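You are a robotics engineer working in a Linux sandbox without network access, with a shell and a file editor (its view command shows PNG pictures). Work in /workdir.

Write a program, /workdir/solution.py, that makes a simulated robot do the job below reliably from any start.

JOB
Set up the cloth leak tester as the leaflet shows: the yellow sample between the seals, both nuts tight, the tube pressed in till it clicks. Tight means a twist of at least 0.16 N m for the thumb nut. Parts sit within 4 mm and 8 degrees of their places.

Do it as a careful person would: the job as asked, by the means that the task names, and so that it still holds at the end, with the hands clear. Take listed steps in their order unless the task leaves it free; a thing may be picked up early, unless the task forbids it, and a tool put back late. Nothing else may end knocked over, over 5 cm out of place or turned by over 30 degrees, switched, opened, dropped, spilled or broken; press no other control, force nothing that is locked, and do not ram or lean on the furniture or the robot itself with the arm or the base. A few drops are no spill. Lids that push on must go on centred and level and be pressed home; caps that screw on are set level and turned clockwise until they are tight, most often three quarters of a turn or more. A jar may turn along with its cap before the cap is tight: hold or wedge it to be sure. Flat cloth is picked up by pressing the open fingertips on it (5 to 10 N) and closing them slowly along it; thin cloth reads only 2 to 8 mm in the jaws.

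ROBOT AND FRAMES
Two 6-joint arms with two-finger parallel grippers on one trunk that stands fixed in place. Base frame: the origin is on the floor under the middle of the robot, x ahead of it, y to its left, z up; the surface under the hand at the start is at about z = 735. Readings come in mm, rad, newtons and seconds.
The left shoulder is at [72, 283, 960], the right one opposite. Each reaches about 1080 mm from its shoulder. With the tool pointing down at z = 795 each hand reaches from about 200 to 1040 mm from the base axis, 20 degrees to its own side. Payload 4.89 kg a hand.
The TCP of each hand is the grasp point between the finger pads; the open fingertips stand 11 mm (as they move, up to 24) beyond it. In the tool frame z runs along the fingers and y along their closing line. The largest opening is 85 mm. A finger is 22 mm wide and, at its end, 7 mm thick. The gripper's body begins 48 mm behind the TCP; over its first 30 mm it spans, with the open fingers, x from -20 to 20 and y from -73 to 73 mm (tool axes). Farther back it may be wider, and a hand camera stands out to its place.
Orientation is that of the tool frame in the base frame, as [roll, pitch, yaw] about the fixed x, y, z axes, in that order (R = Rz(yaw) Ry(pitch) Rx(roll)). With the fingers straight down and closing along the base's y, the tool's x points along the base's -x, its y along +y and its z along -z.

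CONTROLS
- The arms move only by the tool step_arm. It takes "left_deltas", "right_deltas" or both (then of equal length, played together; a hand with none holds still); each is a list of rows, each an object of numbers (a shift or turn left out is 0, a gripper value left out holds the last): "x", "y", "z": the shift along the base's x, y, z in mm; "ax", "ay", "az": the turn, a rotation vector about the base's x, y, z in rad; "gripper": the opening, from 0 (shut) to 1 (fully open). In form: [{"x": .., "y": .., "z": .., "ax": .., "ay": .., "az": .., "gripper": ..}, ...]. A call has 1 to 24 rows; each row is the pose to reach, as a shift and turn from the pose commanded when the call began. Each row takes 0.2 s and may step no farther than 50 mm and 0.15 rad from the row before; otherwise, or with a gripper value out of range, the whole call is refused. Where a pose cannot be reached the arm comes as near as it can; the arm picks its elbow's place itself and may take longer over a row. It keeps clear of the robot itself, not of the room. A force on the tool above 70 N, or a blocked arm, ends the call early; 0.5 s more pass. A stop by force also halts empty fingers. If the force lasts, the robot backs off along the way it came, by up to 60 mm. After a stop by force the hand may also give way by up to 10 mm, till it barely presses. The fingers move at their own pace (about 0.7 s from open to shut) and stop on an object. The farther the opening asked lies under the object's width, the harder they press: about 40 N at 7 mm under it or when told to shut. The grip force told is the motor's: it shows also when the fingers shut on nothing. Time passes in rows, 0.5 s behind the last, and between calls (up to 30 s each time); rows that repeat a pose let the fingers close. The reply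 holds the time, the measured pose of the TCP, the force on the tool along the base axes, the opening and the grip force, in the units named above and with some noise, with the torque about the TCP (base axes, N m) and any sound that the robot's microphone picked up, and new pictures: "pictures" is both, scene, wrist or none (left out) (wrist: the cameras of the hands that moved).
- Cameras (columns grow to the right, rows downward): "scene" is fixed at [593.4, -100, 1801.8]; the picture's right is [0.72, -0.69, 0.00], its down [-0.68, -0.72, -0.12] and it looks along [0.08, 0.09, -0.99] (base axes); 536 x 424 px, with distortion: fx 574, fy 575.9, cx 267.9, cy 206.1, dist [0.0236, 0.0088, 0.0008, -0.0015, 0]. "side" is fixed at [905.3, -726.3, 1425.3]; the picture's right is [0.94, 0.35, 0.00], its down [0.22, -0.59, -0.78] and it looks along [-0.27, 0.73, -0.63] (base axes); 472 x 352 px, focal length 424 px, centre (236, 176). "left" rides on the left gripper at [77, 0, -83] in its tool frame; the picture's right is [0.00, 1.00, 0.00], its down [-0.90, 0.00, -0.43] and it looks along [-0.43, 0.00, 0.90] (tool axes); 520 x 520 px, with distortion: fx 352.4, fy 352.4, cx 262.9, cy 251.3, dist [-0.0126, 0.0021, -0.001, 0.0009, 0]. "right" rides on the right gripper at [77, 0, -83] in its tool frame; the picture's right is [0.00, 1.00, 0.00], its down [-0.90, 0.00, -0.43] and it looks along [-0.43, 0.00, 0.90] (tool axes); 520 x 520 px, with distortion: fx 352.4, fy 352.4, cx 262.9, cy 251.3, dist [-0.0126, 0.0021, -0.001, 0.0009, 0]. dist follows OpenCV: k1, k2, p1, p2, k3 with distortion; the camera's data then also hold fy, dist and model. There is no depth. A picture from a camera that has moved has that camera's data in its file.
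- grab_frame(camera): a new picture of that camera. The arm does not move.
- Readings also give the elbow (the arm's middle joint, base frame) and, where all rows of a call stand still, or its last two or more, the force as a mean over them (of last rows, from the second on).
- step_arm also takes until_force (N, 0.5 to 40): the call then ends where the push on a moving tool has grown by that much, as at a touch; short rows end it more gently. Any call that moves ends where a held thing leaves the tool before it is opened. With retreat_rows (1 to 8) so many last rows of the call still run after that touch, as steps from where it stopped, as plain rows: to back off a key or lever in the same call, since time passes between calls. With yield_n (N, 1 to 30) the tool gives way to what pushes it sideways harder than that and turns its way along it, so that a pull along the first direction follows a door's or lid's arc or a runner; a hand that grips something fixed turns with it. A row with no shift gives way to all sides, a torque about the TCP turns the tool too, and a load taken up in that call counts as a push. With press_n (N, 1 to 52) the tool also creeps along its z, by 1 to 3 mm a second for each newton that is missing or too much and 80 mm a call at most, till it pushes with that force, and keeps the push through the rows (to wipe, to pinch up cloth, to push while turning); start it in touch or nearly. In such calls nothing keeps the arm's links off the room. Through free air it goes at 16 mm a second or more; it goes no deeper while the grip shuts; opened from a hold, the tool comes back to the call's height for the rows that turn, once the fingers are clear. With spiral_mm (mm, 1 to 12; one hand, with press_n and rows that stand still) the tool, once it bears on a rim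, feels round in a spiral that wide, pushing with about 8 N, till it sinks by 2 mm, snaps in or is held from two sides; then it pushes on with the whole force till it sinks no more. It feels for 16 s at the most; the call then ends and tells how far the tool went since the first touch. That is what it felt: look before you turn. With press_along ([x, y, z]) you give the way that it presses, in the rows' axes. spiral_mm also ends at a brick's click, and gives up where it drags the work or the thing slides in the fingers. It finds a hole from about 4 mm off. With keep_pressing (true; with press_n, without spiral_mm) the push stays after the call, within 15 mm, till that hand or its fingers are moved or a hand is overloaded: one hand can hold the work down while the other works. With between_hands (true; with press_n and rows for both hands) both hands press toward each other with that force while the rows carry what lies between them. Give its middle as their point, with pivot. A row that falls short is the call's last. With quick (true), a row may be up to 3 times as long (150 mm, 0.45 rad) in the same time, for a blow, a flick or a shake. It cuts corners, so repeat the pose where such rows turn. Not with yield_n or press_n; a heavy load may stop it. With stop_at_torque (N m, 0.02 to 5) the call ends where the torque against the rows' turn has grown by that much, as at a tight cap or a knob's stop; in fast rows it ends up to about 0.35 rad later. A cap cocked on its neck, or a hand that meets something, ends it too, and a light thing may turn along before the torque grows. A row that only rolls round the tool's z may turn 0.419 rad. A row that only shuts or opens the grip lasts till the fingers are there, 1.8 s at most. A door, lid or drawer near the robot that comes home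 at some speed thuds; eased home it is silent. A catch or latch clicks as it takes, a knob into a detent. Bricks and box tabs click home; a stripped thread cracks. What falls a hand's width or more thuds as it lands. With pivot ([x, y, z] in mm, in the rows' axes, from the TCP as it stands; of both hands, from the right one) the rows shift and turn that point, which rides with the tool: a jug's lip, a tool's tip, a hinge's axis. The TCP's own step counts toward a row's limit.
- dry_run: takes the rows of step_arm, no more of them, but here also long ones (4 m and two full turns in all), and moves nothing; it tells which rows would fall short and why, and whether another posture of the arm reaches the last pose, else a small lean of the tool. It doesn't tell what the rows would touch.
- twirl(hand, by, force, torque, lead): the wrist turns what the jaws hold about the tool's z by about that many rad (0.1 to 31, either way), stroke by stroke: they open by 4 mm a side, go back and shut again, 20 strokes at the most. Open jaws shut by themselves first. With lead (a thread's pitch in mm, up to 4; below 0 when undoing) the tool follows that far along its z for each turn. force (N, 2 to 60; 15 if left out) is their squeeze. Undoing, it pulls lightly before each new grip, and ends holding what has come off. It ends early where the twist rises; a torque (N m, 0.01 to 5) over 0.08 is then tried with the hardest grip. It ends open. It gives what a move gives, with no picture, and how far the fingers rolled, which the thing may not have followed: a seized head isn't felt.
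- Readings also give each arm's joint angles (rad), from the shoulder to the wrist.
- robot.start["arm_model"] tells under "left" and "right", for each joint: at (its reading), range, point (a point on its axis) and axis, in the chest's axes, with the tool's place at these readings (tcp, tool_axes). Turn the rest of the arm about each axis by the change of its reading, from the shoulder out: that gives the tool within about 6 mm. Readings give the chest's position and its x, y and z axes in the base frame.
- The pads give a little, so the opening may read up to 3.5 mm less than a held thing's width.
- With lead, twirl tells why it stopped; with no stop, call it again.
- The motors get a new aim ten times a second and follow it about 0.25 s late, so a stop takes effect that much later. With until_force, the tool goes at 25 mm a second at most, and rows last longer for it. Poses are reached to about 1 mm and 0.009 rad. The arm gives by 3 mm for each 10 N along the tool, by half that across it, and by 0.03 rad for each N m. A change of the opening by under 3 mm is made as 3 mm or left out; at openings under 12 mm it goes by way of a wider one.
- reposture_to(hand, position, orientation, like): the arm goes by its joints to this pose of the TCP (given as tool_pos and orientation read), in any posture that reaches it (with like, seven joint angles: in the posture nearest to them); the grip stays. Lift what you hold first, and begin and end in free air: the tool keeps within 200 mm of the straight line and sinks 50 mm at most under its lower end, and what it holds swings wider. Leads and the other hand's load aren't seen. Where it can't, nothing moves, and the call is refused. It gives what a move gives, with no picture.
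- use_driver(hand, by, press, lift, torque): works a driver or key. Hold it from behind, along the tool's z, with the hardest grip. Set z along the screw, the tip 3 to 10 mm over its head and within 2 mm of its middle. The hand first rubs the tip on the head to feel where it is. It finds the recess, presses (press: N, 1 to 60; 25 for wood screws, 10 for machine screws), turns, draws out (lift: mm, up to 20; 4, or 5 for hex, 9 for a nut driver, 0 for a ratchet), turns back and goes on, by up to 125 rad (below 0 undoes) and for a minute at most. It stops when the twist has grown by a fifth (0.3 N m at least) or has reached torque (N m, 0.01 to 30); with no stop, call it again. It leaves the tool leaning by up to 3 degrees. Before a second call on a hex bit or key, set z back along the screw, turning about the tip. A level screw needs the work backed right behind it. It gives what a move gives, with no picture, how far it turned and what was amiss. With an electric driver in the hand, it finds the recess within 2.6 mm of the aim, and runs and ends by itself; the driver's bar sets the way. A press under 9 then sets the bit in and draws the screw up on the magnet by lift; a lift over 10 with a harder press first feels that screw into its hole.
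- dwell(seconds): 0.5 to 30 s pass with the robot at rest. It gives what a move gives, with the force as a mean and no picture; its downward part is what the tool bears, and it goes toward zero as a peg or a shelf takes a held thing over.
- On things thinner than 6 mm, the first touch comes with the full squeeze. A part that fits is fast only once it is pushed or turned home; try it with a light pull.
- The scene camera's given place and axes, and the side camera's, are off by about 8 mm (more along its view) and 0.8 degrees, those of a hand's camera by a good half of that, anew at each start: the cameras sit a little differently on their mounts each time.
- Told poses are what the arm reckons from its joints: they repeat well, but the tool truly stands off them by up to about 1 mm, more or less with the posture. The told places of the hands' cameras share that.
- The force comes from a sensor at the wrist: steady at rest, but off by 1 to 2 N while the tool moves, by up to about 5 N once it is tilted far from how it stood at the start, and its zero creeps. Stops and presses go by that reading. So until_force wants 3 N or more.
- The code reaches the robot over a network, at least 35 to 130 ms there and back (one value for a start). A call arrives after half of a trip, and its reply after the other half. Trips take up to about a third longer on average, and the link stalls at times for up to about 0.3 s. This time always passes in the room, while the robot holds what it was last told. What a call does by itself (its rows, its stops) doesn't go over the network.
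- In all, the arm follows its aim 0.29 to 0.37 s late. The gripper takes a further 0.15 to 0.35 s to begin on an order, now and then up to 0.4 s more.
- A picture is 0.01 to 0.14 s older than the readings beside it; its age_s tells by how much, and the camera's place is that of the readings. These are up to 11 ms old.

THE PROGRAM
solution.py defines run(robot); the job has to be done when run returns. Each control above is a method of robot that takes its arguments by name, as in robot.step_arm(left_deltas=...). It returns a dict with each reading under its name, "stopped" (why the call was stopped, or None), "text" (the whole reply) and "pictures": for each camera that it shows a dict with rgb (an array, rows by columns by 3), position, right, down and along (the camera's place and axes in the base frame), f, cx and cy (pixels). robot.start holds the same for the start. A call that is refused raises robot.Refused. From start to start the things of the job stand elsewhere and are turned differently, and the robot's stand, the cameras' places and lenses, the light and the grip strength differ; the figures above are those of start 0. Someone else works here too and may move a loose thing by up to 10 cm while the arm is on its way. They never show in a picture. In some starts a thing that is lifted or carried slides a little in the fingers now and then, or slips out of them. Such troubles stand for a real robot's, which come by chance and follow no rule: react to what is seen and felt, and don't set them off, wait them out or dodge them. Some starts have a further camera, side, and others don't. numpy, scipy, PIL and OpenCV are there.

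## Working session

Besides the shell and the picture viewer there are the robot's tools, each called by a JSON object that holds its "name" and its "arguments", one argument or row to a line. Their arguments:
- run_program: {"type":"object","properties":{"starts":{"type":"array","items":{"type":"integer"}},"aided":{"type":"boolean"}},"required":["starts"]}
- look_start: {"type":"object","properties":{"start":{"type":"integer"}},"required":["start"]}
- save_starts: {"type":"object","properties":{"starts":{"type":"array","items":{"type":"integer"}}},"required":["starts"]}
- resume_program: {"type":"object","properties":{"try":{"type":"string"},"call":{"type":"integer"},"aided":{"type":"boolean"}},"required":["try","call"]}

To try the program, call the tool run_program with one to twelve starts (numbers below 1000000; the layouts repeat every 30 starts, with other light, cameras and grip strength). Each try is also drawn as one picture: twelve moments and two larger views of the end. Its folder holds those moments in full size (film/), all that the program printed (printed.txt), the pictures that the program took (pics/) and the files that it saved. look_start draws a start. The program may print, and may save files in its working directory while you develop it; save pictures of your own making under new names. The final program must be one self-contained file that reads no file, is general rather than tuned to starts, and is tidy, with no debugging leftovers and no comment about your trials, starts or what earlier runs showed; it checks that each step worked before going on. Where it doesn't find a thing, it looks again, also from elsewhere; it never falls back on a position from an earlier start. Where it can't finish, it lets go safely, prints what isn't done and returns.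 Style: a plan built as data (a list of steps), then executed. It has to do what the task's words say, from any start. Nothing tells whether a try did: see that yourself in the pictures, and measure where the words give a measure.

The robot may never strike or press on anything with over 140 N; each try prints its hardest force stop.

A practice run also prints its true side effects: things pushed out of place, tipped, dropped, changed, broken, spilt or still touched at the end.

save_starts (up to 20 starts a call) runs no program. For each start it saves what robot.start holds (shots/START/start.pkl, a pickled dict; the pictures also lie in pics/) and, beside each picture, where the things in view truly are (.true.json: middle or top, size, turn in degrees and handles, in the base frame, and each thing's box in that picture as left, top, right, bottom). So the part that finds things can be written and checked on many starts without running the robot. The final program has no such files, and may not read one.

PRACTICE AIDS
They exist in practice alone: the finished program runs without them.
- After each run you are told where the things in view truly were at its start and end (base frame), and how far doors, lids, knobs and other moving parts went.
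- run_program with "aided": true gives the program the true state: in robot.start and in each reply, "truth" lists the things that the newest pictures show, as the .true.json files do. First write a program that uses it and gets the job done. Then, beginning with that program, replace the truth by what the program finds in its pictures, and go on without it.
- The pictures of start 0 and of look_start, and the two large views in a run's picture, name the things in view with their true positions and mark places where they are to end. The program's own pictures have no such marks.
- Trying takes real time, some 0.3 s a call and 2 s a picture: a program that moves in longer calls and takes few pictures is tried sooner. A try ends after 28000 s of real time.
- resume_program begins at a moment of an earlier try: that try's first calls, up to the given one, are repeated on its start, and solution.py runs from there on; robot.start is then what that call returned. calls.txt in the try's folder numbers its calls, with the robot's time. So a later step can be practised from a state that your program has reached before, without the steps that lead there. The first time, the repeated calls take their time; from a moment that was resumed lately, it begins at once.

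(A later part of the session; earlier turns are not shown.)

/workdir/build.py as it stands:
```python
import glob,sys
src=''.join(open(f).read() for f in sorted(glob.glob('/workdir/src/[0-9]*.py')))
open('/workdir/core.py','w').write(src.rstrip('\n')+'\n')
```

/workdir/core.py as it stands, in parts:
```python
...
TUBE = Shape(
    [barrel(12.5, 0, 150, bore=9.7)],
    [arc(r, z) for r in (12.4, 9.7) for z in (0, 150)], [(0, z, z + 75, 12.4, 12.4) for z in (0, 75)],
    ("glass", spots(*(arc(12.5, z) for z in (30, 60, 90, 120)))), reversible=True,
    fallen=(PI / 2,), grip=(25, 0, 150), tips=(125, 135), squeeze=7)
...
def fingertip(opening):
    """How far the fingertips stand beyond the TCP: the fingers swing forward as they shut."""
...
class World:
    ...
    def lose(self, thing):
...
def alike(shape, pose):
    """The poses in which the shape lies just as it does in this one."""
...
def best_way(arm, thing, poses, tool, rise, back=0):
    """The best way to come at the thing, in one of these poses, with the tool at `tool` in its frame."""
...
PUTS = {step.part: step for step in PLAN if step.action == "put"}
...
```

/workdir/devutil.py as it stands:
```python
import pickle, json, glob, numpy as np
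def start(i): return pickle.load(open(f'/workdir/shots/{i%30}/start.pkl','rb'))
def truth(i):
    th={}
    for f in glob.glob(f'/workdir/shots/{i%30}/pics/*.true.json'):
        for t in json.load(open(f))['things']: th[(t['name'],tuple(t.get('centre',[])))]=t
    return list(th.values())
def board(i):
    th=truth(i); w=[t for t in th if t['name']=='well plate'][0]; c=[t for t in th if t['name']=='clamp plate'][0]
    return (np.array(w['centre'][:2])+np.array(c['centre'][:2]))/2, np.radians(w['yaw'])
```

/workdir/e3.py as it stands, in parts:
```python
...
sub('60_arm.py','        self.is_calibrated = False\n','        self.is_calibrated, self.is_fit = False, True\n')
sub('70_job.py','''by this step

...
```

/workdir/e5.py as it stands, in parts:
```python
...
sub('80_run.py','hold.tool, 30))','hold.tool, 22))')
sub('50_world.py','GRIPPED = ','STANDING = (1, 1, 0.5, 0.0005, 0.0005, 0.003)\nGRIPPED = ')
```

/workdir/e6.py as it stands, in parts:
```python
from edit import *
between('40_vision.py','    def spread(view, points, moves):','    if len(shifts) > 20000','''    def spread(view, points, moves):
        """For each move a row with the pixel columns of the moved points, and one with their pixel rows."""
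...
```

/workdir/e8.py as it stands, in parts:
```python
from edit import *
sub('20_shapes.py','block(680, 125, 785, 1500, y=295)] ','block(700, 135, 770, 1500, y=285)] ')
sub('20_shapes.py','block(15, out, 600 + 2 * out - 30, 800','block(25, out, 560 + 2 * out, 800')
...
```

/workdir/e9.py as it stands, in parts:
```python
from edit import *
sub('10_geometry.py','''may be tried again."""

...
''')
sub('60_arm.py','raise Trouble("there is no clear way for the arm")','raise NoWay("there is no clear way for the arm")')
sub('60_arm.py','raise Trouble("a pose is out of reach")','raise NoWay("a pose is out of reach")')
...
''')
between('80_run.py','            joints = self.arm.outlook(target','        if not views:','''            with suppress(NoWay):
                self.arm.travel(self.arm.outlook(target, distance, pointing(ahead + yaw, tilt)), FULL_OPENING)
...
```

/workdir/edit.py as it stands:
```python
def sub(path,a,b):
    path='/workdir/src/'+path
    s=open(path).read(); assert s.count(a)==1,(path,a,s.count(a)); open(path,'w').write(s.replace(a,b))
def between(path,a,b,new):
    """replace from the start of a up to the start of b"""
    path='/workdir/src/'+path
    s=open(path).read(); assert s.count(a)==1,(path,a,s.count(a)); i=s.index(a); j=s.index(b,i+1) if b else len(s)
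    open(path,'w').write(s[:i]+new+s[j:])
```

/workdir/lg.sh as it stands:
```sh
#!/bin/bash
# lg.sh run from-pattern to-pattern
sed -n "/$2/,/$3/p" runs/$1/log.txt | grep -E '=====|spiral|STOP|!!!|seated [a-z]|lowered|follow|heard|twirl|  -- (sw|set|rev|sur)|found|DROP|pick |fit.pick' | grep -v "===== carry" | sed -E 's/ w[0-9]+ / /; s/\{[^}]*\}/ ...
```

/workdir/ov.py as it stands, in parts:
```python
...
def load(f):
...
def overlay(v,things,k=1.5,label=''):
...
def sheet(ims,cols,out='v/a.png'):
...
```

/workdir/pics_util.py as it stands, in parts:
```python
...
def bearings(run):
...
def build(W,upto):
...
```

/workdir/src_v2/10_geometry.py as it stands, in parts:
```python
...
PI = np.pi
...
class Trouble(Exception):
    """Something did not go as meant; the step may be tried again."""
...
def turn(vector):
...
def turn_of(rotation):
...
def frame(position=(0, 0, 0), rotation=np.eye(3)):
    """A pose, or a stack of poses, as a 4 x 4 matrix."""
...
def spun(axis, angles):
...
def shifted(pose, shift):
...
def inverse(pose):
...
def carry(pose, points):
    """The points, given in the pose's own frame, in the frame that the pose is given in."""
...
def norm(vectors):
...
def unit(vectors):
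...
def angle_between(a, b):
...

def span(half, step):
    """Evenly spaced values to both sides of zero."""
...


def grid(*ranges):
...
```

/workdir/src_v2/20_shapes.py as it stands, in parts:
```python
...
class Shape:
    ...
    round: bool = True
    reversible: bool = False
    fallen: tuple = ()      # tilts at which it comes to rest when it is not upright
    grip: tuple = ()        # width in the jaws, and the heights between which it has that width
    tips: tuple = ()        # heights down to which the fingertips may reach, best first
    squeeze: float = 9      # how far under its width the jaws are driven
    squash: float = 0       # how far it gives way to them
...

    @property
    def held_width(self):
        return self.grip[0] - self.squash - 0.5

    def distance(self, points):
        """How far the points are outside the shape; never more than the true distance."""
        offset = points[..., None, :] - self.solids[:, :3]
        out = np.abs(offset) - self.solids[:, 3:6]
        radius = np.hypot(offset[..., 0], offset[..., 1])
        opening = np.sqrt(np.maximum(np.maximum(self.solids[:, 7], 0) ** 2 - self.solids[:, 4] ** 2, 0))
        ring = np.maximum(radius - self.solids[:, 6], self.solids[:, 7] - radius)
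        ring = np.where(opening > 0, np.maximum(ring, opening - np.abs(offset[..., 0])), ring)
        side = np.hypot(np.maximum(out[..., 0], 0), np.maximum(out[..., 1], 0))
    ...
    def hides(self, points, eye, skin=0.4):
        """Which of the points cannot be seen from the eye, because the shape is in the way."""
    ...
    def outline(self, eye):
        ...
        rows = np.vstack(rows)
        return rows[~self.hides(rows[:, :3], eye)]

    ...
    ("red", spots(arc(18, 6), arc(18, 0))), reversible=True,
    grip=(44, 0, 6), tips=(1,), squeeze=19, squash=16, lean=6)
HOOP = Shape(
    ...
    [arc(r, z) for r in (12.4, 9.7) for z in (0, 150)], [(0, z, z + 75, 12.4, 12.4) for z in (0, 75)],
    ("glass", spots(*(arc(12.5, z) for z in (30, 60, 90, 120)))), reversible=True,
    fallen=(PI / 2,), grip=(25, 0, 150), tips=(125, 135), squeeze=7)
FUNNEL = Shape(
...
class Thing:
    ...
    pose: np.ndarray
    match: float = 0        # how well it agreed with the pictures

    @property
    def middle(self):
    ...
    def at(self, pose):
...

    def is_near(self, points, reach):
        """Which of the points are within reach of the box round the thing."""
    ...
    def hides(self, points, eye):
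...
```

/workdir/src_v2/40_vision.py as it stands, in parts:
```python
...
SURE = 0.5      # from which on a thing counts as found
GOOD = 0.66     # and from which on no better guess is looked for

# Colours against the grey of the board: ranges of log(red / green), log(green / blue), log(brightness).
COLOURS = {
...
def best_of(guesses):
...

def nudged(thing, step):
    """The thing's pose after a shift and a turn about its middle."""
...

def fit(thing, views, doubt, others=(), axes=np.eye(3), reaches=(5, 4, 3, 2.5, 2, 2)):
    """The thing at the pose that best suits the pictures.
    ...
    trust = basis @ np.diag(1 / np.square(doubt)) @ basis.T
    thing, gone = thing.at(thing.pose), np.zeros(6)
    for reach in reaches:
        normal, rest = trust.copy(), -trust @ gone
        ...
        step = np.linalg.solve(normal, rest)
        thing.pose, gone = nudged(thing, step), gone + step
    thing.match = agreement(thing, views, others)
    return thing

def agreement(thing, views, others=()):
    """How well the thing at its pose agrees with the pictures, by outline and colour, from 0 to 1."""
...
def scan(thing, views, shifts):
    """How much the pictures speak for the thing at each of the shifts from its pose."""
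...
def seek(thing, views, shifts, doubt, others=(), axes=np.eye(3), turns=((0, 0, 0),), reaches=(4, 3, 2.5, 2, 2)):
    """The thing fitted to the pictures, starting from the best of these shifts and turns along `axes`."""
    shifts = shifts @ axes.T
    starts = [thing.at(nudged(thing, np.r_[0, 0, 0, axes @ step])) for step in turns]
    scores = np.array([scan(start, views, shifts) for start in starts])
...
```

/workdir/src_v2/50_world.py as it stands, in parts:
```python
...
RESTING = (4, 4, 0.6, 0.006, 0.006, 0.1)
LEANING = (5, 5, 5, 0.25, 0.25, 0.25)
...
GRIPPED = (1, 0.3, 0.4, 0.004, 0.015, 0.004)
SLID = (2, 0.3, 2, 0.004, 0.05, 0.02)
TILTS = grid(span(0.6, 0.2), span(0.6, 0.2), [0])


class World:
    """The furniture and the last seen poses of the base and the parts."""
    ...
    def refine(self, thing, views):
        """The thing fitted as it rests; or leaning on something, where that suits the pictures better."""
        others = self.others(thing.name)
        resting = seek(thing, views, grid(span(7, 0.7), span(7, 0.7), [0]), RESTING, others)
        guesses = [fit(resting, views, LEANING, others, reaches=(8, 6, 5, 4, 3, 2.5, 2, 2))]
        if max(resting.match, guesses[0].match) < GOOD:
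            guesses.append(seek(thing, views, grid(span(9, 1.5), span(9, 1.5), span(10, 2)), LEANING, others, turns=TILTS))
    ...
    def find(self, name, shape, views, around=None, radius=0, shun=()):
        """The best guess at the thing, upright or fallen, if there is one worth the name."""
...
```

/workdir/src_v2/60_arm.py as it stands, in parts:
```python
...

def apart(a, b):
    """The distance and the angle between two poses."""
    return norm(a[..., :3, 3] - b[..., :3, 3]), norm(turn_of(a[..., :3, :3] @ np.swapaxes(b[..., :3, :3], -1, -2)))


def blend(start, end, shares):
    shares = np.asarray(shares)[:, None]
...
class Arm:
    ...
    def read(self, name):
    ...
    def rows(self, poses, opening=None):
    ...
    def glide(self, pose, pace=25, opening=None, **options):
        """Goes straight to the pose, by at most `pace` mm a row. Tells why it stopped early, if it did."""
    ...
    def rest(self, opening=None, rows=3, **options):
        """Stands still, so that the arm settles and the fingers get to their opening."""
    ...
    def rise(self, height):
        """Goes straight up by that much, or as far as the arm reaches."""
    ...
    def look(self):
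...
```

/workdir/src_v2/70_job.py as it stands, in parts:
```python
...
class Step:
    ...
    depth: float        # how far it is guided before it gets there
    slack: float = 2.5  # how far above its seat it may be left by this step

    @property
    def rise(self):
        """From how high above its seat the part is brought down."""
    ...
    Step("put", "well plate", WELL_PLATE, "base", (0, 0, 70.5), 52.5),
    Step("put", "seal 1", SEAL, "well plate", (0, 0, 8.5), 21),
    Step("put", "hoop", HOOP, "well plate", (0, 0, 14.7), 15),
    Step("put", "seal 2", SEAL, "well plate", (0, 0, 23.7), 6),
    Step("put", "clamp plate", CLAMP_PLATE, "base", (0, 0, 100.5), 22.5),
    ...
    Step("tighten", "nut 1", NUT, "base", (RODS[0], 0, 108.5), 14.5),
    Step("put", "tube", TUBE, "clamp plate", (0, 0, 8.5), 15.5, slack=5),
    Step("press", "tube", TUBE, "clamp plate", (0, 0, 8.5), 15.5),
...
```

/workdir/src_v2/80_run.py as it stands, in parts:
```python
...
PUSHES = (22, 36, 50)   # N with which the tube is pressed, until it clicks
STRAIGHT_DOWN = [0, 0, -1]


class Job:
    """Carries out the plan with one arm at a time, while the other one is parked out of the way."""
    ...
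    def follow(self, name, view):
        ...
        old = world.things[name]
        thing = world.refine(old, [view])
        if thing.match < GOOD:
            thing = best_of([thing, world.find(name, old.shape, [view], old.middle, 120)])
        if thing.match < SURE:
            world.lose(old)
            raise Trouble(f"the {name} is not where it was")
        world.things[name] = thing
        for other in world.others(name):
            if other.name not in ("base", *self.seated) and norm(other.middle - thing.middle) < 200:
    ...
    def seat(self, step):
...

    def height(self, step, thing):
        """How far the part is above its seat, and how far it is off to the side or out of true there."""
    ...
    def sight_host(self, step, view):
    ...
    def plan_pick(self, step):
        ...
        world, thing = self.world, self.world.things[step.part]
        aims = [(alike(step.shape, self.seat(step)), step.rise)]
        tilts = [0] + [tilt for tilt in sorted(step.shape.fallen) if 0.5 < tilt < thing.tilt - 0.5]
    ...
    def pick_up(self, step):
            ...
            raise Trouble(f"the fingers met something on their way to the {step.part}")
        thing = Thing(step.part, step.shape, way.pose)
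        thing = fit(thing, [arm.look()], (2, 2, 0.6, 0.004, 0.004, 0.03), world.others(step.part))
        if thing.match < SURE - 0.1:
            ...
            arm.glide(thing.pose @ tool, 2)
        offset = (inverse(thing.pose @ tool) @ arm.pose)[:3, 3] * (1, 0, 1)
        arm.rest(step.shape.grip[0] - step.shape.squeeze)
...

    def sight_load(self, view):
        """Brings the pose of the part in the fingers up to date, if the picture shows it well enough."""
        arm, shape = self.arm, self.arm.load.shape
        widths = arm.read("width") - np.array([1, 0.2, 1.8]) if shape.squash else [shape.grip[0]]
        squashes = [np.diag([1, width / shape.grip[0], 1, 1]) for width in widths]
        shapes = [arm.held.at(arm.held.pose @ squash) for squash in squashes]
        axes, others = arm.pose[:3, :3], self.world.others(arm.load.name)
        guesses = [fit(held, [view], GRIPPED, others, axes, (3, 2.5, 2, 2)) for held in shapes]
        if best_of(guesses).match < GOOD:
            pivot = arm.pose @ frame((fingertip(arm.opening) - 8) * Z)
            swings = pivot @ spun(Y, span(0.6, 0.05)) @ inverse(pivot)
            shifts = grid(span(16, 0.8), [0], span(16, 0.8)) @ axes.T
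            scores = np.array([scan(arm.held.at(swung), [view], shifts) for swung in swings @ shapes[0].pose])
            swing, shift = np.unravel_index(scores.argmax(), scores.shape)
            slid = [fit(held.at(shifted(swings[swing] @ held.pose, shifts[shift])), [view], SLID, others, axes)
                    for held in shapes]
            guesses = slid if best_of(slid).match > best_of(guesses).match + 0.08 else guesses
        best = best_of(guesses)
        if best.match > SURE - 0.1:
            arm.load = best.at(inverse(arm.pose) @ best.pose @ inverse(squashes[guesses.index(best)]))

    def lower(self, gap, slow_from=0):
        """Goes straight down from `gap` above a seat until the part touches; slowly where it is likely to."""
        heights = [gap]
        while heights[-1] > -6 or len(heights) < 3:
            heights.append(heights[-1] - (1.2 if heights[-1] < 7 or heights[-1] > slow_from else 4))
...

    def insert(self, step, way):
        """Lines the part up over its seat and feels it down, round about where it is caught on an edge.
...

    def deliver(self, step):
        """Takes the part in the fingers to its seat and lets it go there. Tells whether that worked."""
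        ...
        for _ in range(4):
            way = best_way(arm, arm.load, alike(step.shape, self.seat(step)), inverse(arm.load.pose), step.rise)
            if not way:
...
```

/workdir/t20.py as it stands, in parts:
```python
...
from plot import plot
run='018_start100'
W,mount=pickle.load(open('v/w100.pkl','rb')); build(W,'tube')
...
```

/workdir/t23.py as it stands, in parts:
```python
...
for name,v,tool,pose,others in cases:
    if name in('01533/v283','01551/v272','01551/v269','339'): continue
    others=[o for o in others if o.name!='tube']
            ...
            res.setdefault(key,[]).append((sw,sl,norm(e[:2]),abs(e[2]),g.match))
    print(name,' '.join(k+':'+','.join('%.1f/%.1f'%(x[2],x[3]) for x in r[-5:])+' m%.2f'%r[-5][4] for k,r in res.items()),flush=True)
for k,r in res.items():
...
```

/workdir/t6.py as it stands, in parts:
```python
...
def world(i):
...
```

```bash
cd /workdir && cat > p30.py <<'EOF'
from edit import *
# shapes
sub('20_shapes.py','''    reversible: bool = False
    fallen''','''    reversible: bool = False
    clear: bool = False     # its far edges show through it
    fallen''')
sub('20_shapes.py','''    squeeze: float = 9      # how far under''','''    sink: float = 0         # how much deeper than that they are pressed when they take it
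    squeeze: float = 9      # how far under''')
sub('20_shapes.py','''        return rows[~self.hides(rows[:, :3], eye)]''','''        return rows if self.clear else rows[~self.hides(rows[:, :3], eye)]''')
sub('20_shapes.py','''tips=(1,), squeeze=19, squash=16, lean=6)''','''tips=(1,), sink=1.2, squeeze=17, squash=14.5, lean=6)''')
sub('20_shapes.py','''for z in (30, 60, 90, 120)))), reversible=True,
''','''for z in (30, 60, 90, 120)))), reversible=True, clear=True,
''')
sub('20_shapes.py','''    match: float = 0        # how well it agreed with the pictures
''','''    match: float = 0        # how well it agreed with the pictures
    views: tuple = ()       # those pictures
''')
sub('20_shapes.py','''    def is_near(self, points, reach):''','''    @property
    def settled(self):
        """The thing, turned about its middle to the nearest tilt at which it can rest."""
        axis = self.pose[:3, 2]
        tilts = np.array([0, *self.shape.fallen] + [PI] * self.shape.reversible) - angle_between(axis, Z)
        return self.nudged(np.r_[0, 0, 0, unit(np.cross(Z, axis)) * tilts[np.abs(tilts).argmin()]])

    def nudged(self, step):
        """The thing after a shift and a turn about its middle."""
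        return self.at(frame(self.middle + step[:3], turn(step[3:])) @ shifted(self.pose, -self.middle))

    def is_near(self, points, reach):''')
between('40_vision.py','def nudged(thing, step):','def fit(','')
sub('40_vision.py','''    thing, gone = thing.at(thing.pose), np.zeros(6)
''','''    gone = np.zeros(6)
''')
sub('40_vision.py','''        thing.pose, gone = nudged(thing, step), gone + step
    thing.match = agreement(thing, views, others)
    return thing''','''        thing, gone = thing.nudged(step), gone + step
    return replace(thing, match=agreement(thing, views, others), views=views)''')
sub('40_vision.py','''thing.at(nudged(thing, np.r_[0, 0, 0, axes @ step])) for''','''thing.nudged(np.r_[0, 0, 0, axes @ step]) for''')
# world
between('50_world.py','        resting = seek(thing, views, grid(span(7','        if max(resting','''        resting = seek(thing.settled, views, grid(span(7, 0.7), span(7, 0.7), [0]), RESTING, others)
        starts = [resting] if apart(thing.pose, thing.settled.pose)[1] < 0.02 else [resting, thing]
        guesses = [fit(start, views, LEANING, others, reaches=(8, 6, 5, 4, 3, 2.5, 2, 2)) for start in starts]
''')
sub('50_world.py','max(resting.match, guesses[0].match) < GOOD','best_of([resting, *guesses]).match < GOOD')
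# move apart to geometry
between('60_arm.py','def apart(a, b):','def blend(','')
sub('10_geometry.py','def span(half, step):','''def apart(a, b):
    """The distance and the angle between two poses."""
    return norm(a[..., :3, 3] - b[..., :3, 3]), norm(turn_of(a[..., :3, :3] @ np.swapaxes(b[..., :3, :3], -1, -2)))


def span(half, step):''')
# follow
sub('80_run.py','''        thing = world.refine(old, [view])
        if thing.match < GOOD:
            thing = best_of([thing, world.find(name, old.shape, [view], old.middle, 120)])
''','''        thing = world.refine(old, [view])
        if thing.match < GOOD:
            thing = best_of([thing, world.find(name, old.shape, [view], old.middle, 120)])
        unmoved = world.refine(old, [*old.views, view])
        unmoved.match = agreement(unmoved, [view], world.others(name))
        if unmoved.match > max(thing.match - 0.08, SURE):
            thing = unmoved
''')
between('80_run.py','''        thing = Thing(step.part, step.shape, way.pose)
        thing = fit(''','        offset = (inv','''        thing, shifts = Thing(step.part, step.shape, way.pose), grid(span(5, 0.5), span(5, 0.5), [0])
        thing = seek(thing, [arm.look()], shifts, (2, 2, 0.6, 0.004, 0.004, 0.03), world.others(step.part))
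        if thing.match < SURE - 0.1:
            raise Trouble(f"the {step.part} is not between the fingers")
        grasp = shifted(thing.pose @ tool, -step.shape.sink * Z)
        if apart(arm.pose, grasp)[0] > 0.7:
            arm.glide(grasp, 2)
''')
between('80_run.py','    def sight_load(self, view):','    def lower(','''    def sight_load(self, view):
        """Brings the pose of the part in the fingers up to date, if the picture shows it well enough."""
        arm, held, shape = self.arm, self.arm.held, self.arm.load.shape
        axes, others = arm.pose[:3, :3], self.world.others(held.name)
        pivot = arm.pose @ frame((fingertip(arm.opening) - 8) * Z)
        widths = arm.read("width") - np.array([1, 0.2, 1.8]) if shape.squash else [shape.grip[0]]
        squashes = [np.diag([1, width / shape.grip[0], 1, 1]) for width in widths]
        best = (SURE - 0.1, arm.load)
        for angles, slides, doubt in SLIDES:
            swung = pivot @ spun(Y, angles) @ inverse(pivot) @ held.pose
            shifts = grid(slides, [0], slides) @ axes.T
            scores = np.array([scan(held.at(pose @ squashes[0]), [view], shifts) for pose in swung])
            which, shift = np.unravel_index(scores.argmax(), scores.shape)
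            for squash in squashes:
                start = held.at(shifted(swung[which], shifts[shift]) @ squash)
                seen = fit(start, [view], doubt, others, axes, (3, 2.5, 2, 2) if doubt is GRIPPED else REACHES)
                pose = seen.pose @ inverse(squash)
                moved = norm(carry(pose, shape.hull) - carry(held.pose, shape.hull)).max()
                merit = seen.match - min(0.008 * moved, 0.15)
                best = max(best, (merit, held.at(inverse(arm.pose) @ pose)), key=lambda pair: pair[0])
            if best[0] > GOOD:
                break
        arm.load = best[1]

''')
sub('40_vision.py','reaches=(5, 4, 3, 2.5, 2, 2)):','reaches=REACHES):')
sub('40_vision.py','''# Colours against''','''REACHES = (5, 4, 3, 2.5, 2, 2)      # pixels within which edges are sought, round by round

# Colours against''')
sub('50_world.py','''TILTS = grid(span(0.6, 0.2), span(0.6, 0.2), [0])
''','''TILTS = grid(span(0.6, 0.2), span(0.6, 0.2), [0])
# How a part may have moved in the fingers: not at all, a little, or much. Swings, slides, and the doubt after them.
SLIDES = [([0], [0], GRIPPED), (span(0.08, 0.008), span(6.4, 0.4), GRIPPED), (span(0.6, 0.05), span(16, 0.8), SLID)]
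''')
between('80_run.py','    def insert(self, step, way):','    def deliver(','''    def feel(self, step):
        """Feels the part down into its seat, round about where it is caught on an edge. Tells whether it got there."""
        arm = self.arm
        for spirals in range(step.spirals + 1):
            if spirals:
                arm.rest(press_n=9, spiral_mm=1 + spirals, press_along=STRAIGHT_DOWN)
            self.lower(self.height(step, arm.held)[0], step.depth - 18)
            if spirals or not -2 < self.height(step, arm.held)[0] < step.slack - 0.5:
                self.sight_load(arm.look())
            height, offset = self.height(step, arm.held)
            if height < step.slack - 0.5 or offset > 5:
                break
        return height < step.slack - 0.5

    def insert(self, step, way):
        """Lines the part up over its seat and brings it down, each time a little aside of the try before.

        Tells whether it got there; if not, the part is over its seat again.
        """
        arm, turn_in_seat, over = self.arm, inverse(self.seat(step)) @ way.pose, (step.depth + 3) * Z
        start = self.line_up(step) @ turn_in_seat @ inverse(arm.load.pose)
        distance, angle = apart(way.lane[0], start)
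        if distance > 7 or angle > 0.06:
            return False
        arm.glide(shifted(start, over), 4)
        for aside in PECKS[:step.pecks]:
            miss = (self.line_up(step) - arm.held.pose @ inverse(turn_in_seat))[:3, 3] + over + aside
            if norm(miss[:2]) > 8:
                break
            if norm(miss[:2]) > 0.2:
                arm.glide(shifted(arm.pose, miss), 2)
            if self.feel(step):
                return True
            arm.rise(max(step.depth + 4 - self.height(step, arm.held)[0], 5))
        arm.rise(way.lane[-1][2, 3] - arm.pose[2, 3])
        return False

    def line_up(self, step):
        """Looks at the part in the fingers and at its seat. Gives the seat."""
        view = self.arm.look()
        self.sight_load(view)
        self.sight_host(step, view)
        return self.seat(step)

''')
sub('80_run.py','''            way = best_way(arm, arm.load, alike(step.shape, self.seat(step)), inverse(arm.load.pose), step.rise)''',
'''            way = best_way(arm, arm.load, self.goals(step), inverse(arm.load.pose), step.rise)''')
sub('80_run.py','''aims = [(alike(step.shape, self.seat(step)), step.rise)]''','''aims = [(self.goals(step), step.rise)]''')
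sub('80_run.py','''    def height(self, step, thing):''','''    def goals(self, step):
        """The poses in which the part may be let go; the fingers may touch down just before it does."""
        return alike(step.shape, shifted(self.seat(step), step.shape.sink * Z))

    def height(self, step, thing):''')
sub('80_run.py','''turn_in_seat, over = self.arm, inverse(self.seat(step)) @ way.pose, (step.depth + 3) * Z
''','''over = self.arm, (step.depth + 3) * Z
        turn_in_seat = inverse(shifted(self.seat(step), step.shape.sink * Z)) @ way.pose
''')
sub('70_job.py','''    slack: float = 2.5  # how far above its seat it may be left by this step
''','''    slack: float = 2.5  # how far above its seat it may be left by this step
    pecks: int = 1      # at how many spots it is brought down, if it is caught
    spirals: int = 3    # and how often it feels round about at each
''')
sub('70_job.py','15.5, slack=5),','15.5, slack=5, pecks=19, spirals=0),')
sub('70_job.py','8.5), 21),','8.5), 21, slack=3.5),')
sub('70_job.py','23.7), 6),','23.7), 6, slack=3.5),')
sub('80_run.py','''STRAIGHT_DOWN = [0, 0, -1]
''','''STRAIGHT_DOWN = [0, 0, -1]
PECKS = [spun(Z, (spot + ring / 2) * PI / 3)[:3, 0] * radius
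         for ring, radius in enumerate((0, 1.1, 1.9, 2.2)) for spot in range(6 if radius else 1)]
''')
EOF
python3 p30.py && python3 build.py && grep -n "nudged\|apart(" *.py | grep -v "^core\|^solution\|^p30" | head; OMP_NUM_THREADS=1 python3 fake.py 0 10; cat t9.py pics_util.py
```

```text
e8.py:5:between('60_arm.py','        routes = [[start, goal]] if','        routes += [self.climb(start, board + 270, draw_in)','''        routes = [[start, goal]] if apart(*self.linkage.forward(np.array([start, goal]))[0])[0] < 60 else []
0 [4, 10] rrrrrrrrrrrrrrrr t475 [5]
10 [4, 10] rrrrrrrrrrrrrrrr t476 [5]
import sys,glob,time
from t7 import *
def survey(run):
    fs=sorted(glob.glob(f'runs/{run}/v*.pkl'))
    ds=[load(f) for f in fs[:12]]
    k=next(i for i,x in enumerate(ds) if len(x[2].things)>5)
    d,_,W,_=ds[k]
    views=[x[1] for x in ds[:4]]
    for v in views: v.mount=d['mount']; v.board=d['board']
    return views,W,d
if __name__=='__main__':
    views,W,d=survey('014_start48')
    false=W.things.pop('sleeve 2')
    print('false',agreement(false,views,W.others()),parts(false,views,W.others()))
    t=W.search('sleeve 2',SLEEVE,views,np.array([595,243,744]),30,True); print(t.match,t.middle,parts(t,views,W.others()),scan(t,views,np.zeros((1,3))),scan(false,views,np.zeros((1,3))))
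    old=W.refine
    def refine(t,v):
        r=old(t,v); print('  cand',t.middle,'%.0f'%np.degrees(t.tilt),scan(t,v,np.zeros((1,3))),'%.2f'%r.match); return r
    W.refine=refine
    t0=time.time(); t=W.search('sleeve 2',SLEEVE,views,any_way=True); print(time.time()-t0)
    views,W,d=survey('014_start55')
    for n,t in W.things.items(): print(n,t.middle.round(1),np.degrees(t.tilt).round(),'%.2f'%agreement(t,views,W.others(n)))
"""views from the pictures of a run without harness"""
import json,glob,os
from core import *
import devutil
np.set_printoptions(suppress=True,linewidth=200,precision=2)
def pic(run,n,side='right'):
    p=f'/workdir/runs/{run}/pics/{n:03d}_{side}'
    d=json.load(open(p+'.json')); d['rgb']=cv2.imread(p+'.png')[:,:,::-1].copy(); return d
def view(run,n,board,mount,opening=85,side='right'):
    d=pic(run,n,side); told=View(d).told; tool=told@inverse(CAMERA)
    v=View(d,board,mount,tool,Thing('f',finger_shape(opening),tool)); v.tool=tool; return v
def numbers(run,side='right'):
    return sorted(int(os.path.basename(f).split('_')[0]) for f in glob.glob(f'/workdir/runs/{run}/pics/*_{side}.png'))
def bearings(run):
    W=World(); W.board[:]=find_board([View(pic(run,0,'scene'))],BOARD_TOP); mount=np.eye(4)
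    ns=[n for n in numbers(run) if n>0][:9]
    vs=[view(run,n,W.board,mount) for n in ns]
    base=W.search('base',BASE,vs[:4],W.spot(0,20),60); W.things['base']=base
    W.things['base']=calibrate(base,vs,mount,[]); W.board[:]=W.base.pose@inverse(BASE_ON_BOARD)
    return W,mount,vs
def build(W,upto):
    for s in PUTS.values():
        if s.part==upto: break
        W.things[s.part]=Thing(s.part,s.shape,W.things[s.host].pose@frame(s.seat))
```

```bash
cd /workdir && cat > p31.py <<'EOF'
from edit import *
sub('80_run.py','''    def goals(self, step):
        """The poses in which the part may be let go; the fingers may touch down just before it does."""
        return alike(step.shape, shifted(self.seat(step), step.shape.sink * Z))
''','''    def goal(self, step):
        """The pose down to which the hand must be able to bring the part."""
        return shifted(self.seat(step), step.drop * Z)
''')
sub('80_run.py','best_way(arm, arm.load, self.goals(step),','best_way(arm, arm.load, alike(step.shape, self.goal(step)),')
sub('80_run.py','aims = [(self.goals(step), step.rise)]','aims = [(alike(step.shape, self.goal(step)), step.rise)]')
sub('80_run.py','''over = self.arm, (step.depth + 3) * Z
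        turn_in_seat = inverse(shifted(self.seat(step), step.shape.sink * Z)) @ way.pose
''','''turn_in_seat, over = self.arm, inverse(self.goal(step)) @ way.pose, (step.depth + 3) * Z
''')
sub('80_run.py','apart(way.lane[0], start)','apart(way.lane[0], shifted(start, step.drop * Z))')
sub('70_job.py','''    pecks: int = 1 ''','''    drop: float = 0     # how far it may sink by itself, if the fingertips touch down before it does
    pecks: int = 1 ''')
sub('70_job.py','21, slack=3.5),\n    Step("put", "hoop"','21, slack=3.5, drop=2),\n    Step("put", "hoop"')
sub('70_job.py','6, slack=3.5),','6, slack=3.5, drop=2),')
EOF
python3 p31.py && python3 build.py && cat > t24.py <<'EOF'
from t21 import *
import types
rng=np.random.default_rng(0); res=[]
for name,v,tool,pose,others in cases:
    if name in('01533/v283','01551/v272','01551/v269','339'): continue
    others=[o for o in others if o.name!='tube']
    top=carry(pose,[150*Z])[0]; P=frame(top,tool[:3,:3])
    ps=[P@spun(Y,s)@inverse(P)@pose for s in span(.09,.002)]
    ref=ps[int(np.argmax([agreement(Thing('t',FOOT,p),[v],others) for p in ps]))]
    ref=fit(Thing('t',T2,ref),[v],GRIPPED,others,tool[:3,:3],(2,1.5,1.5)).pose
    class A:
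        pose=tool; opening=25
        held=property(lambda s:s.load.at(s.pose@s.load.pose))
    for sw,sl in ((0,0),(.05,0),(-.05,0),(0,3),(.02,-5)):
        p=shifted(P@spun(Y,sw)@inverse(P)@ref,ref[:3,2]*sl)
        a=A(); a.load=Thing('tube',TUBE,inverse(tool)@p)
        J=types.SimpleNamespace(arm=a,world=types.SimpleNamespace(others=lambda n:others))
        Job.sight_load(J,v); e=carry(inverse(ref),[a.held.pose[:3,3]])[0]; res.append((norm(e[:2]),abs(e[2])))
    print(name,','.join('%.1f/%.1f'%x for x in res[-5:]),flush=True)
r=np.array(res).reshape(-1,5,2); print((r[...,0]<1).mean(0),(r[...,1]<2).mean(0))
EOF
export OMP_NUM_THREADS=1; nproc; (python3 t24.py > /tmp/a.txt 2>&1 &) ; python3 t11.py 015_start33 015_start39 015_start46 015_start48 017_start63 017_start64; cat /tmp/a.txt
```

```text
1
015_start33  well plate:0.76 clamp plate:0.77 funnel:0.69 cup:0.79 tube:0.53 sleeve 1:0.79 sleeve 2:0.79 hoop:0.72 nut 1:0.82 nut 2:0.76 seal 1:0.69 seal 2:0.68 60s
015_start39  well plate:0.85 clamp plate:0.90 funnel:0.77 cup:0.87 tube:0.58 sleeve 1:0.91 sleeve 2:0.89 hoop:0.81 nut 1:0.91 nut 2:0.88 seal 1:0.81 seal 2:0.79 42s
015_start46  well plate:0.80 clamp plate:0.88 funnel:0.70 cup:0.87 tube:0.44 sleeve 1:0.88 sleeve 2:0.78 hoop:0.62 nut 1:0.87 nut 2:0.80 seal 1:0.77 seal 2:0.77 51s
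015_start48  well plate:0.80 clamp plate:0.85 funnel:0.74 cup:0.86(off 3 at [-379. -154.   23.]) tube:0.43 sleeve 1:0.75 sleeve 2:0.68(off 4 at [-450.  148.   -3.]) hoop:0.61 nut 1:0.88 nut 2:0.83 seal 1:0.73 seal 2:0.73 58s
017_start63  well plate:0.84 clamp plate:0.88 funnel:0.85 cup:0.90 tube:0.52 sleeve 1:0.92 sleeve 2:0.90 hoop:0.76 nut 1:0.85 nut 2:0.85 seal 1:0.78 seal 2:0.75 41s
017_start64  well plate:0.84 clamp plate:0.90 funnel:0.68 cup:0.90 tube:0.45 sleeve 1:0.89 sleeve 2:0.78 hoop:0.74 nut 1:0.86 nut 2:0.83 seal 1:0.76 seal 2:0.75 49s
307 0.1/0.0,0.1/0.2,0.1/0.0,0.1/0.0,0.1/0.4
310 0.1/0.3,0.1/0.5,0.1/0.1,0.1/0.3,0.1/0.4
313 0.2/0.0,0.2/0.1,0.2/0.0,0.2/0.1,0.2/0.0
323 0.3/0.3,0.3/0.8,0.3/0.8,0.3/0.8,0.3/0.6
352 0.7/2.5,0.6/2.4,0.7/2.4,0.7/2.5,0.6/2.1
01438/v231 0.0/0.0,7.5/0.2,7.1/0.1,1.0/3.3,2.0/6.5
01442/v258 0.2/0.0,0.2/0.1,0.2/0.2,0.2/0.1,0.2/0.3
01459/v233 0.2/0.1,7.5/0.1,7.5/0.2,0.0/3.0,3.6/4.9
01533/v286 0.1/0.1,0.1/0.1,0.1/0.0,0.1/0.1,0.1/0.1
01539/v225 0.0/0.1,0.1/0.1,0.1/0.2,0.1/0.2,0.2/0.3
01539/v228 0.0/0.0,0.1/0.1,0.1/0.1,0.1/0.1,0.2/0.5
01546/v234 0.8/0.3,0.9/0.3,0.9/0.3,0.8/0.3,0.9/1.1
01546/v237 0.1/0.1,0.1/0.3,0.1/0.1,0.2/0.4,0.1/0.4
01551/v254 0.6/0.2,7.5/0.2,7.2/0.1,0.9/3.0,6.1/11.4
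01551/v257 0.1/0.0,0.1/0.3,0.1/0.1,0.1/0.1,0.2/0.4
01551/v260 0.1/0.0,0.2/0.5,0.1/0.3,0.2/0.4,0.2/0.4
01551/v263 0.2/0.2,0.4/1.0,0.3/0.4,0.3/0.5,0.5/1.1
01551/v266 0.1/0.1,2.2/7.7,4.3/2.1,4.0/2.4,6.8/8.1
01551/v274 0.0/0.0,0.1/0.3,0.2/0.7,0.1/0.1,0.1/0.4
01763/v552 0.0/0.1,0.3/0.4,0.0/0.1,0.0/0.1,0.4/0.7
01777/v358 0.1/0.0,0.1/0.2,0.1/0.2,0.1/0.1,0.1/0.3
01777/v375 0.7/0.1,0.7/0.1,0.7/0.0,0.7/0.1,0.7/0.6
01777/v378 0.0/0.0,0.2/0.5,0.1/0.1,0.1/0.1,0.2/0.6
01785/v347 0.1/0.0,0.1/0.2,0.1/0.2,0.1/0.2,0.3/0.7
01785/v350 0.2/0.0,7.1/0.2,7.5/0.2,0.0/3.0,3.0/5.0
[1.   0.8  0.8  0.96 0.8 ] [0.96 0.92 0.92 0.76 0.76]
```

```bash
cd /workdir && cat > p32.py <<'EOF'
from edit import *
sub('20_shapes.py',', reversible=True, clear=True,\n',', reversible=True,\n')
sub('20_shapes.py','# its far edges show through it','# its far edges show through it, as those of glass do from close by')
sub('80_run.py','''        arm, held, shape = self.arm, self.arm.held, self.arm.load.shape
        axes, others = arm.pose[:3, :3], self.world.others(held.name)
''','''        arm, shape = self.arm, self.arm.load.shape
        held = replace(arm.held, shape=replace(shape, clear=shape is TUBE))
        axes, others = arm.pose[:3, :3], self.world.others(held.name)
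''')
sub('80_run.py','(merit, held.at(inverse(arm.pose) @ pose))','(merit, arm.load.at(inverse(arm.pose) @ pose))')
EOF
python3 p32.py && python3 build.py; export OMP_NUM_THREADS=1; python3 t24.py | tail -1;  python3 t11.py 015_start33 015_start46 015_start48 017_start64; cat > t25.py <<'EOF'
from pics_util import *
import ov,pickle,types
run='018_start100'
W,mount,vs=bearings(run)
t=W.find('tube',TUBE,vs[:4]); print('survey',t.match,t.middle,np.degrees(t.tilt))
build(W,'tube'); W.things['tube']=t
J=types.SimpleNamespace(world=W,seated={n:0 for n in PUTS})
for n in (287,290,293,300,302):
    v=view(run,n,W.board,mount)
    try: Job.follow(J,'tube',v)
    except Trouble as e: print(e); break
    r=W.things['tube']; print(n,'%.2f'%r.match,r.middle,np.degrees(r.tilt),len(r.views))
EOF
python3 t25.py; python3 -c "
import devutil
print([t for t in devutil.truth(100) if 'tube' in t['name']])"
```

```text
[1.   0.8  0.8  0.96 0.8 ] [0.96 0.92 0.92 0.76 0.76]
015_start33  well plate:0.76 clamp plate:0.77 funnel:0.69 cup:0.79 tube:0.61 sleeve 1:0.79 sleeve 2:0.79 hoop:0.72 nut 1:0.82 nut 2:0.76 seal 1:0.69 seal 2:0.68 77s
015_start46  well plate:0.80 clamp plate:0.88 funnel:0.70 cup:0.87 tube:0.53 sleeve 1:0.88 sleeve 2:0.78 hoop:0.62 nut 1:0.87 nut 2:0.80 seal 1:0.77 seal 2:0.77 56s
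015_start48  well plate:0.80 clamp plate:0.85 funnel:0.74 cup:0.86(off 3 at [-379. -154.   23.]) tube:0.53 sleeve 1:0.75 sleeve 2:0.68(off 4 at [-450.  148.   -3.]) hoop:0.61 nut 1:0.88 nut 2:0.83 seal 1:0.73 seal 2:0.73 70s
017_start64  well plate:0.84 clamp plate:0.90 funnel:0.68 cup:0.90 tube:0.57 sleeve 1:0.89 sleeve 2:0.78 hoop:0.74 nut 1:0.86 nut 2:0.83 seal 1:0.76 seal 2:0.75 56s
survey 0.6205990914529349 [ 973.04 -187.4   820.41] 0.2778513968216432
287 0.54 [ 973.04 -187.31  820.29] 0.12602855869194443 5
290 0.84 [ 973.21 -187.4   820.46] 0.025040639136832594 6
293 0.58 [ 971.79 -191.7   820.68] 1.773427871766643 1
300 0.67 [ 970.56 -189.5   819.7 ] 2.5000268930807237 2
302 0.70 [ 969.43 -189.81  819.99] 3.448213626993999 3
[{'name': 'sight tube', 'centre': [972.0, -187.0, 821.0], 'size': [25.0, 25.0, 150.0], 'yaw': -45.0, 'tilt': 0, 'foot_top_z': [746.0, 896.0]}]
```

```bash
cd /workdir && export OMP_NUM_THREADS=1; cat > t26.py <<'EOF'
from pics_util import *
import ov,pickle,types
run='018_start100'
W,mount,vs=bearings(run)
t=W.find('tube',TUBE,vs[:4]); print('survey',t.match,t.middle,np.degrees(t.tilt))
build(W,'tube'); W.things['tube']=t; ims=[]
for n in (287,290,293,300,302):
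    v=view(run,n,W.board,mount); o=W.others('tube')
    a=W.refine(t,[v]); j=W.refine(t,[*t.views,v])
    print(n,'alone %.2f'%a.match,a.middle,'%.1f'%np.degrees(a.tilt),'on old %.2f'%agreement(a,t.views,o),'| joint %.2f, in view %.2f'%(j.match,agreement(j,[v],o)),j.middle,'%.1f'%np.degrees(j.tilt), 'alone on all %.2f'%agreement(a,j.views,o))
    t=j; ims.append(ov.overlay(v,[j],1.0,str(n)))
ov.sheet(ims,3)
EOF
python3 t26.py
```

```text
survey 0.6205990914529349 [ 973.04 -187.4   820.41] 0.2778513968216432
287 alone 0.56 [ 972.63 -190.68  820.36] 0.3 on old 0.37 | joint 0.61, in view 0.54 [ 973.04 -187.31  820.29] 0.1 alone on all 0.43
290 alone 0.84 [ 973.48 -187.37  820.2 ] 0.0 on old 0.59 | joint 0.66, in view 0.84 [ 973.21 -187.4   820.46] 0.0 alone on all 0.66
293 alone 0.55 [ 969.29 -188.86  821.45] 1.5 on old 0.48 | joint 0.65, in view 0.49 [ 973.14 -187.43  820.49] 0.0 alone on all 0.50
300 alone 0.41 [ 967.95 -191.6   820.46] 0.2 on old 0.35 | joint 0.63, in view 0.47 [ 973.04 -187.47  820.49] 0.1 alone on all 0.36
302 alone 0.50 [ 969.42 -189.    817.75] 1.4 on old 0.48 | joint 0.62, in view 0.47 [ 973.04 -187.49  820.42] 0.2 alone on all 0.48
```

View /workdir/v/a.png

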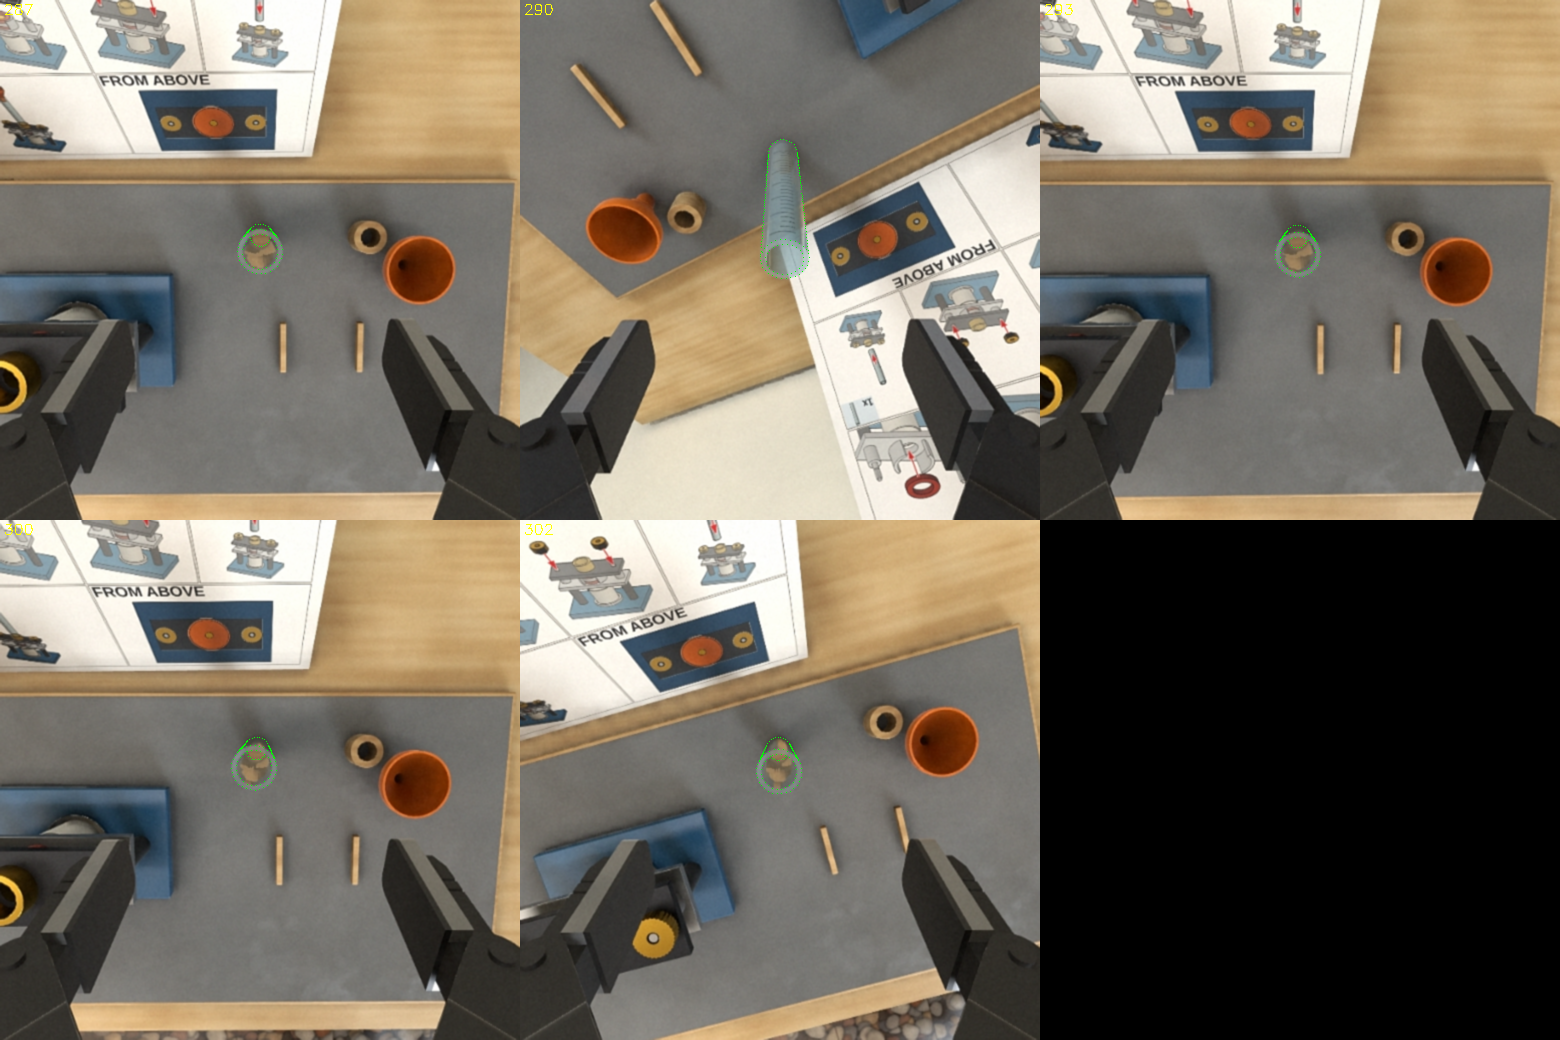

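```bash
cd /workdir && cat > p33.py <<'EOF'
from edit import *
between('80_run.py','        thing = world.refine(old, [view])\n','        if thing.match < SURE:\n            world.lose(old)','''        thing = world.refine(old, [*old.views, view])
        unmoved = agreement(thing, [view], world.others(name))
        if unmoved < GOOD:
            moved = world.refine(old, [view])
            if moved.match < GOOD:
                moved = best_of([moved, world.find(name, old.shape, [view], old.middle, 120)])
            if unmoved < max(moved.match, SURE) - 0.1 or thing.match < SURE:
                thing = moved
''')
EOF
python3 p33.py && python3 build.py; export OMP_NUM_THREADS=1; python3 t25.py; ./lg.sh 017_start63 "put sleeve 1" "put well" 130 | head -70
```

```text
survey 0.6205990914529349 [ 973.04 -187.4   820.41] 0.2778513968216432
287 0.61 [ 973.04 -187.31  820.29] 0.12602855869194443 5
290 0.66 [ 973.21 -187.4   820.46] 0.025040639136832594 6
293 0.65 [ 973.14 -187.43  820.49] 0.041321481094436306 7
300 0.59 [ 970.47 -191.51  820.39] 2.2682538054128143 1
302 0.70 [ 969.8  -189.37  819.77] 3.0130579632507266 2
 follow sleeve 1 0.89 [-279. -133.9 28. ] tilt 0
 fit[pick_up] sleeve 1 0.86 tool deg [ 0. -0.1 0. ]
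 DROP sleeve 1 at [-127.3 -107.1 77.8]
!!! the sleeve 1 slipped out of the fingers
 found None
 -- survey
 found 0.36 [-158.6 -102.1 28.6] tilt 20
 found 0.42 [-230.3 0.6 14.9] tilt 73
 -- survey
 found None
 found None
 -- survey
 found None
!!! the sleeve 1 is nowhere to be seen
 found None
 -- survey
 found None
 found None
 -- survey
 found None
 found None
 -- survey
!!! the sleeve 1 is nowhere to be seen
 found None
 -- survey
 found 0.92 [-151.2 -108.2 27.5] tilt 0
 follow sleeve 1 0.89 [-151.2 -108.3 27.5] tilt 0
 fit[pick_up] sleeve 1 0.83 tool deg [ 0. -0. -0.]
236 t772 16r err [-0.4 -0.2 6.9] z 827.2 w 17.8 30.4 STOP row 15: force 
 lowered to [-57.82 -0.54 15.51]
 seated sleeve 1 0.73 [-1. 0.7]
 follow sleeve 2 0.89 [-261.1 -63.1 28. ] tilt 0
 fit[pick_up] sleeve 2 0.88 tool deg [-0. -0.1 -0. ]
253 t816 16r err [-0.1 0. 7.2] z 827.2 w 18.9 26.8 STOP row 15: force 
 lowered to [58.16 -0.36 16.31]
 seated sleeve 2 0.71 [-0.5 0.3]
```

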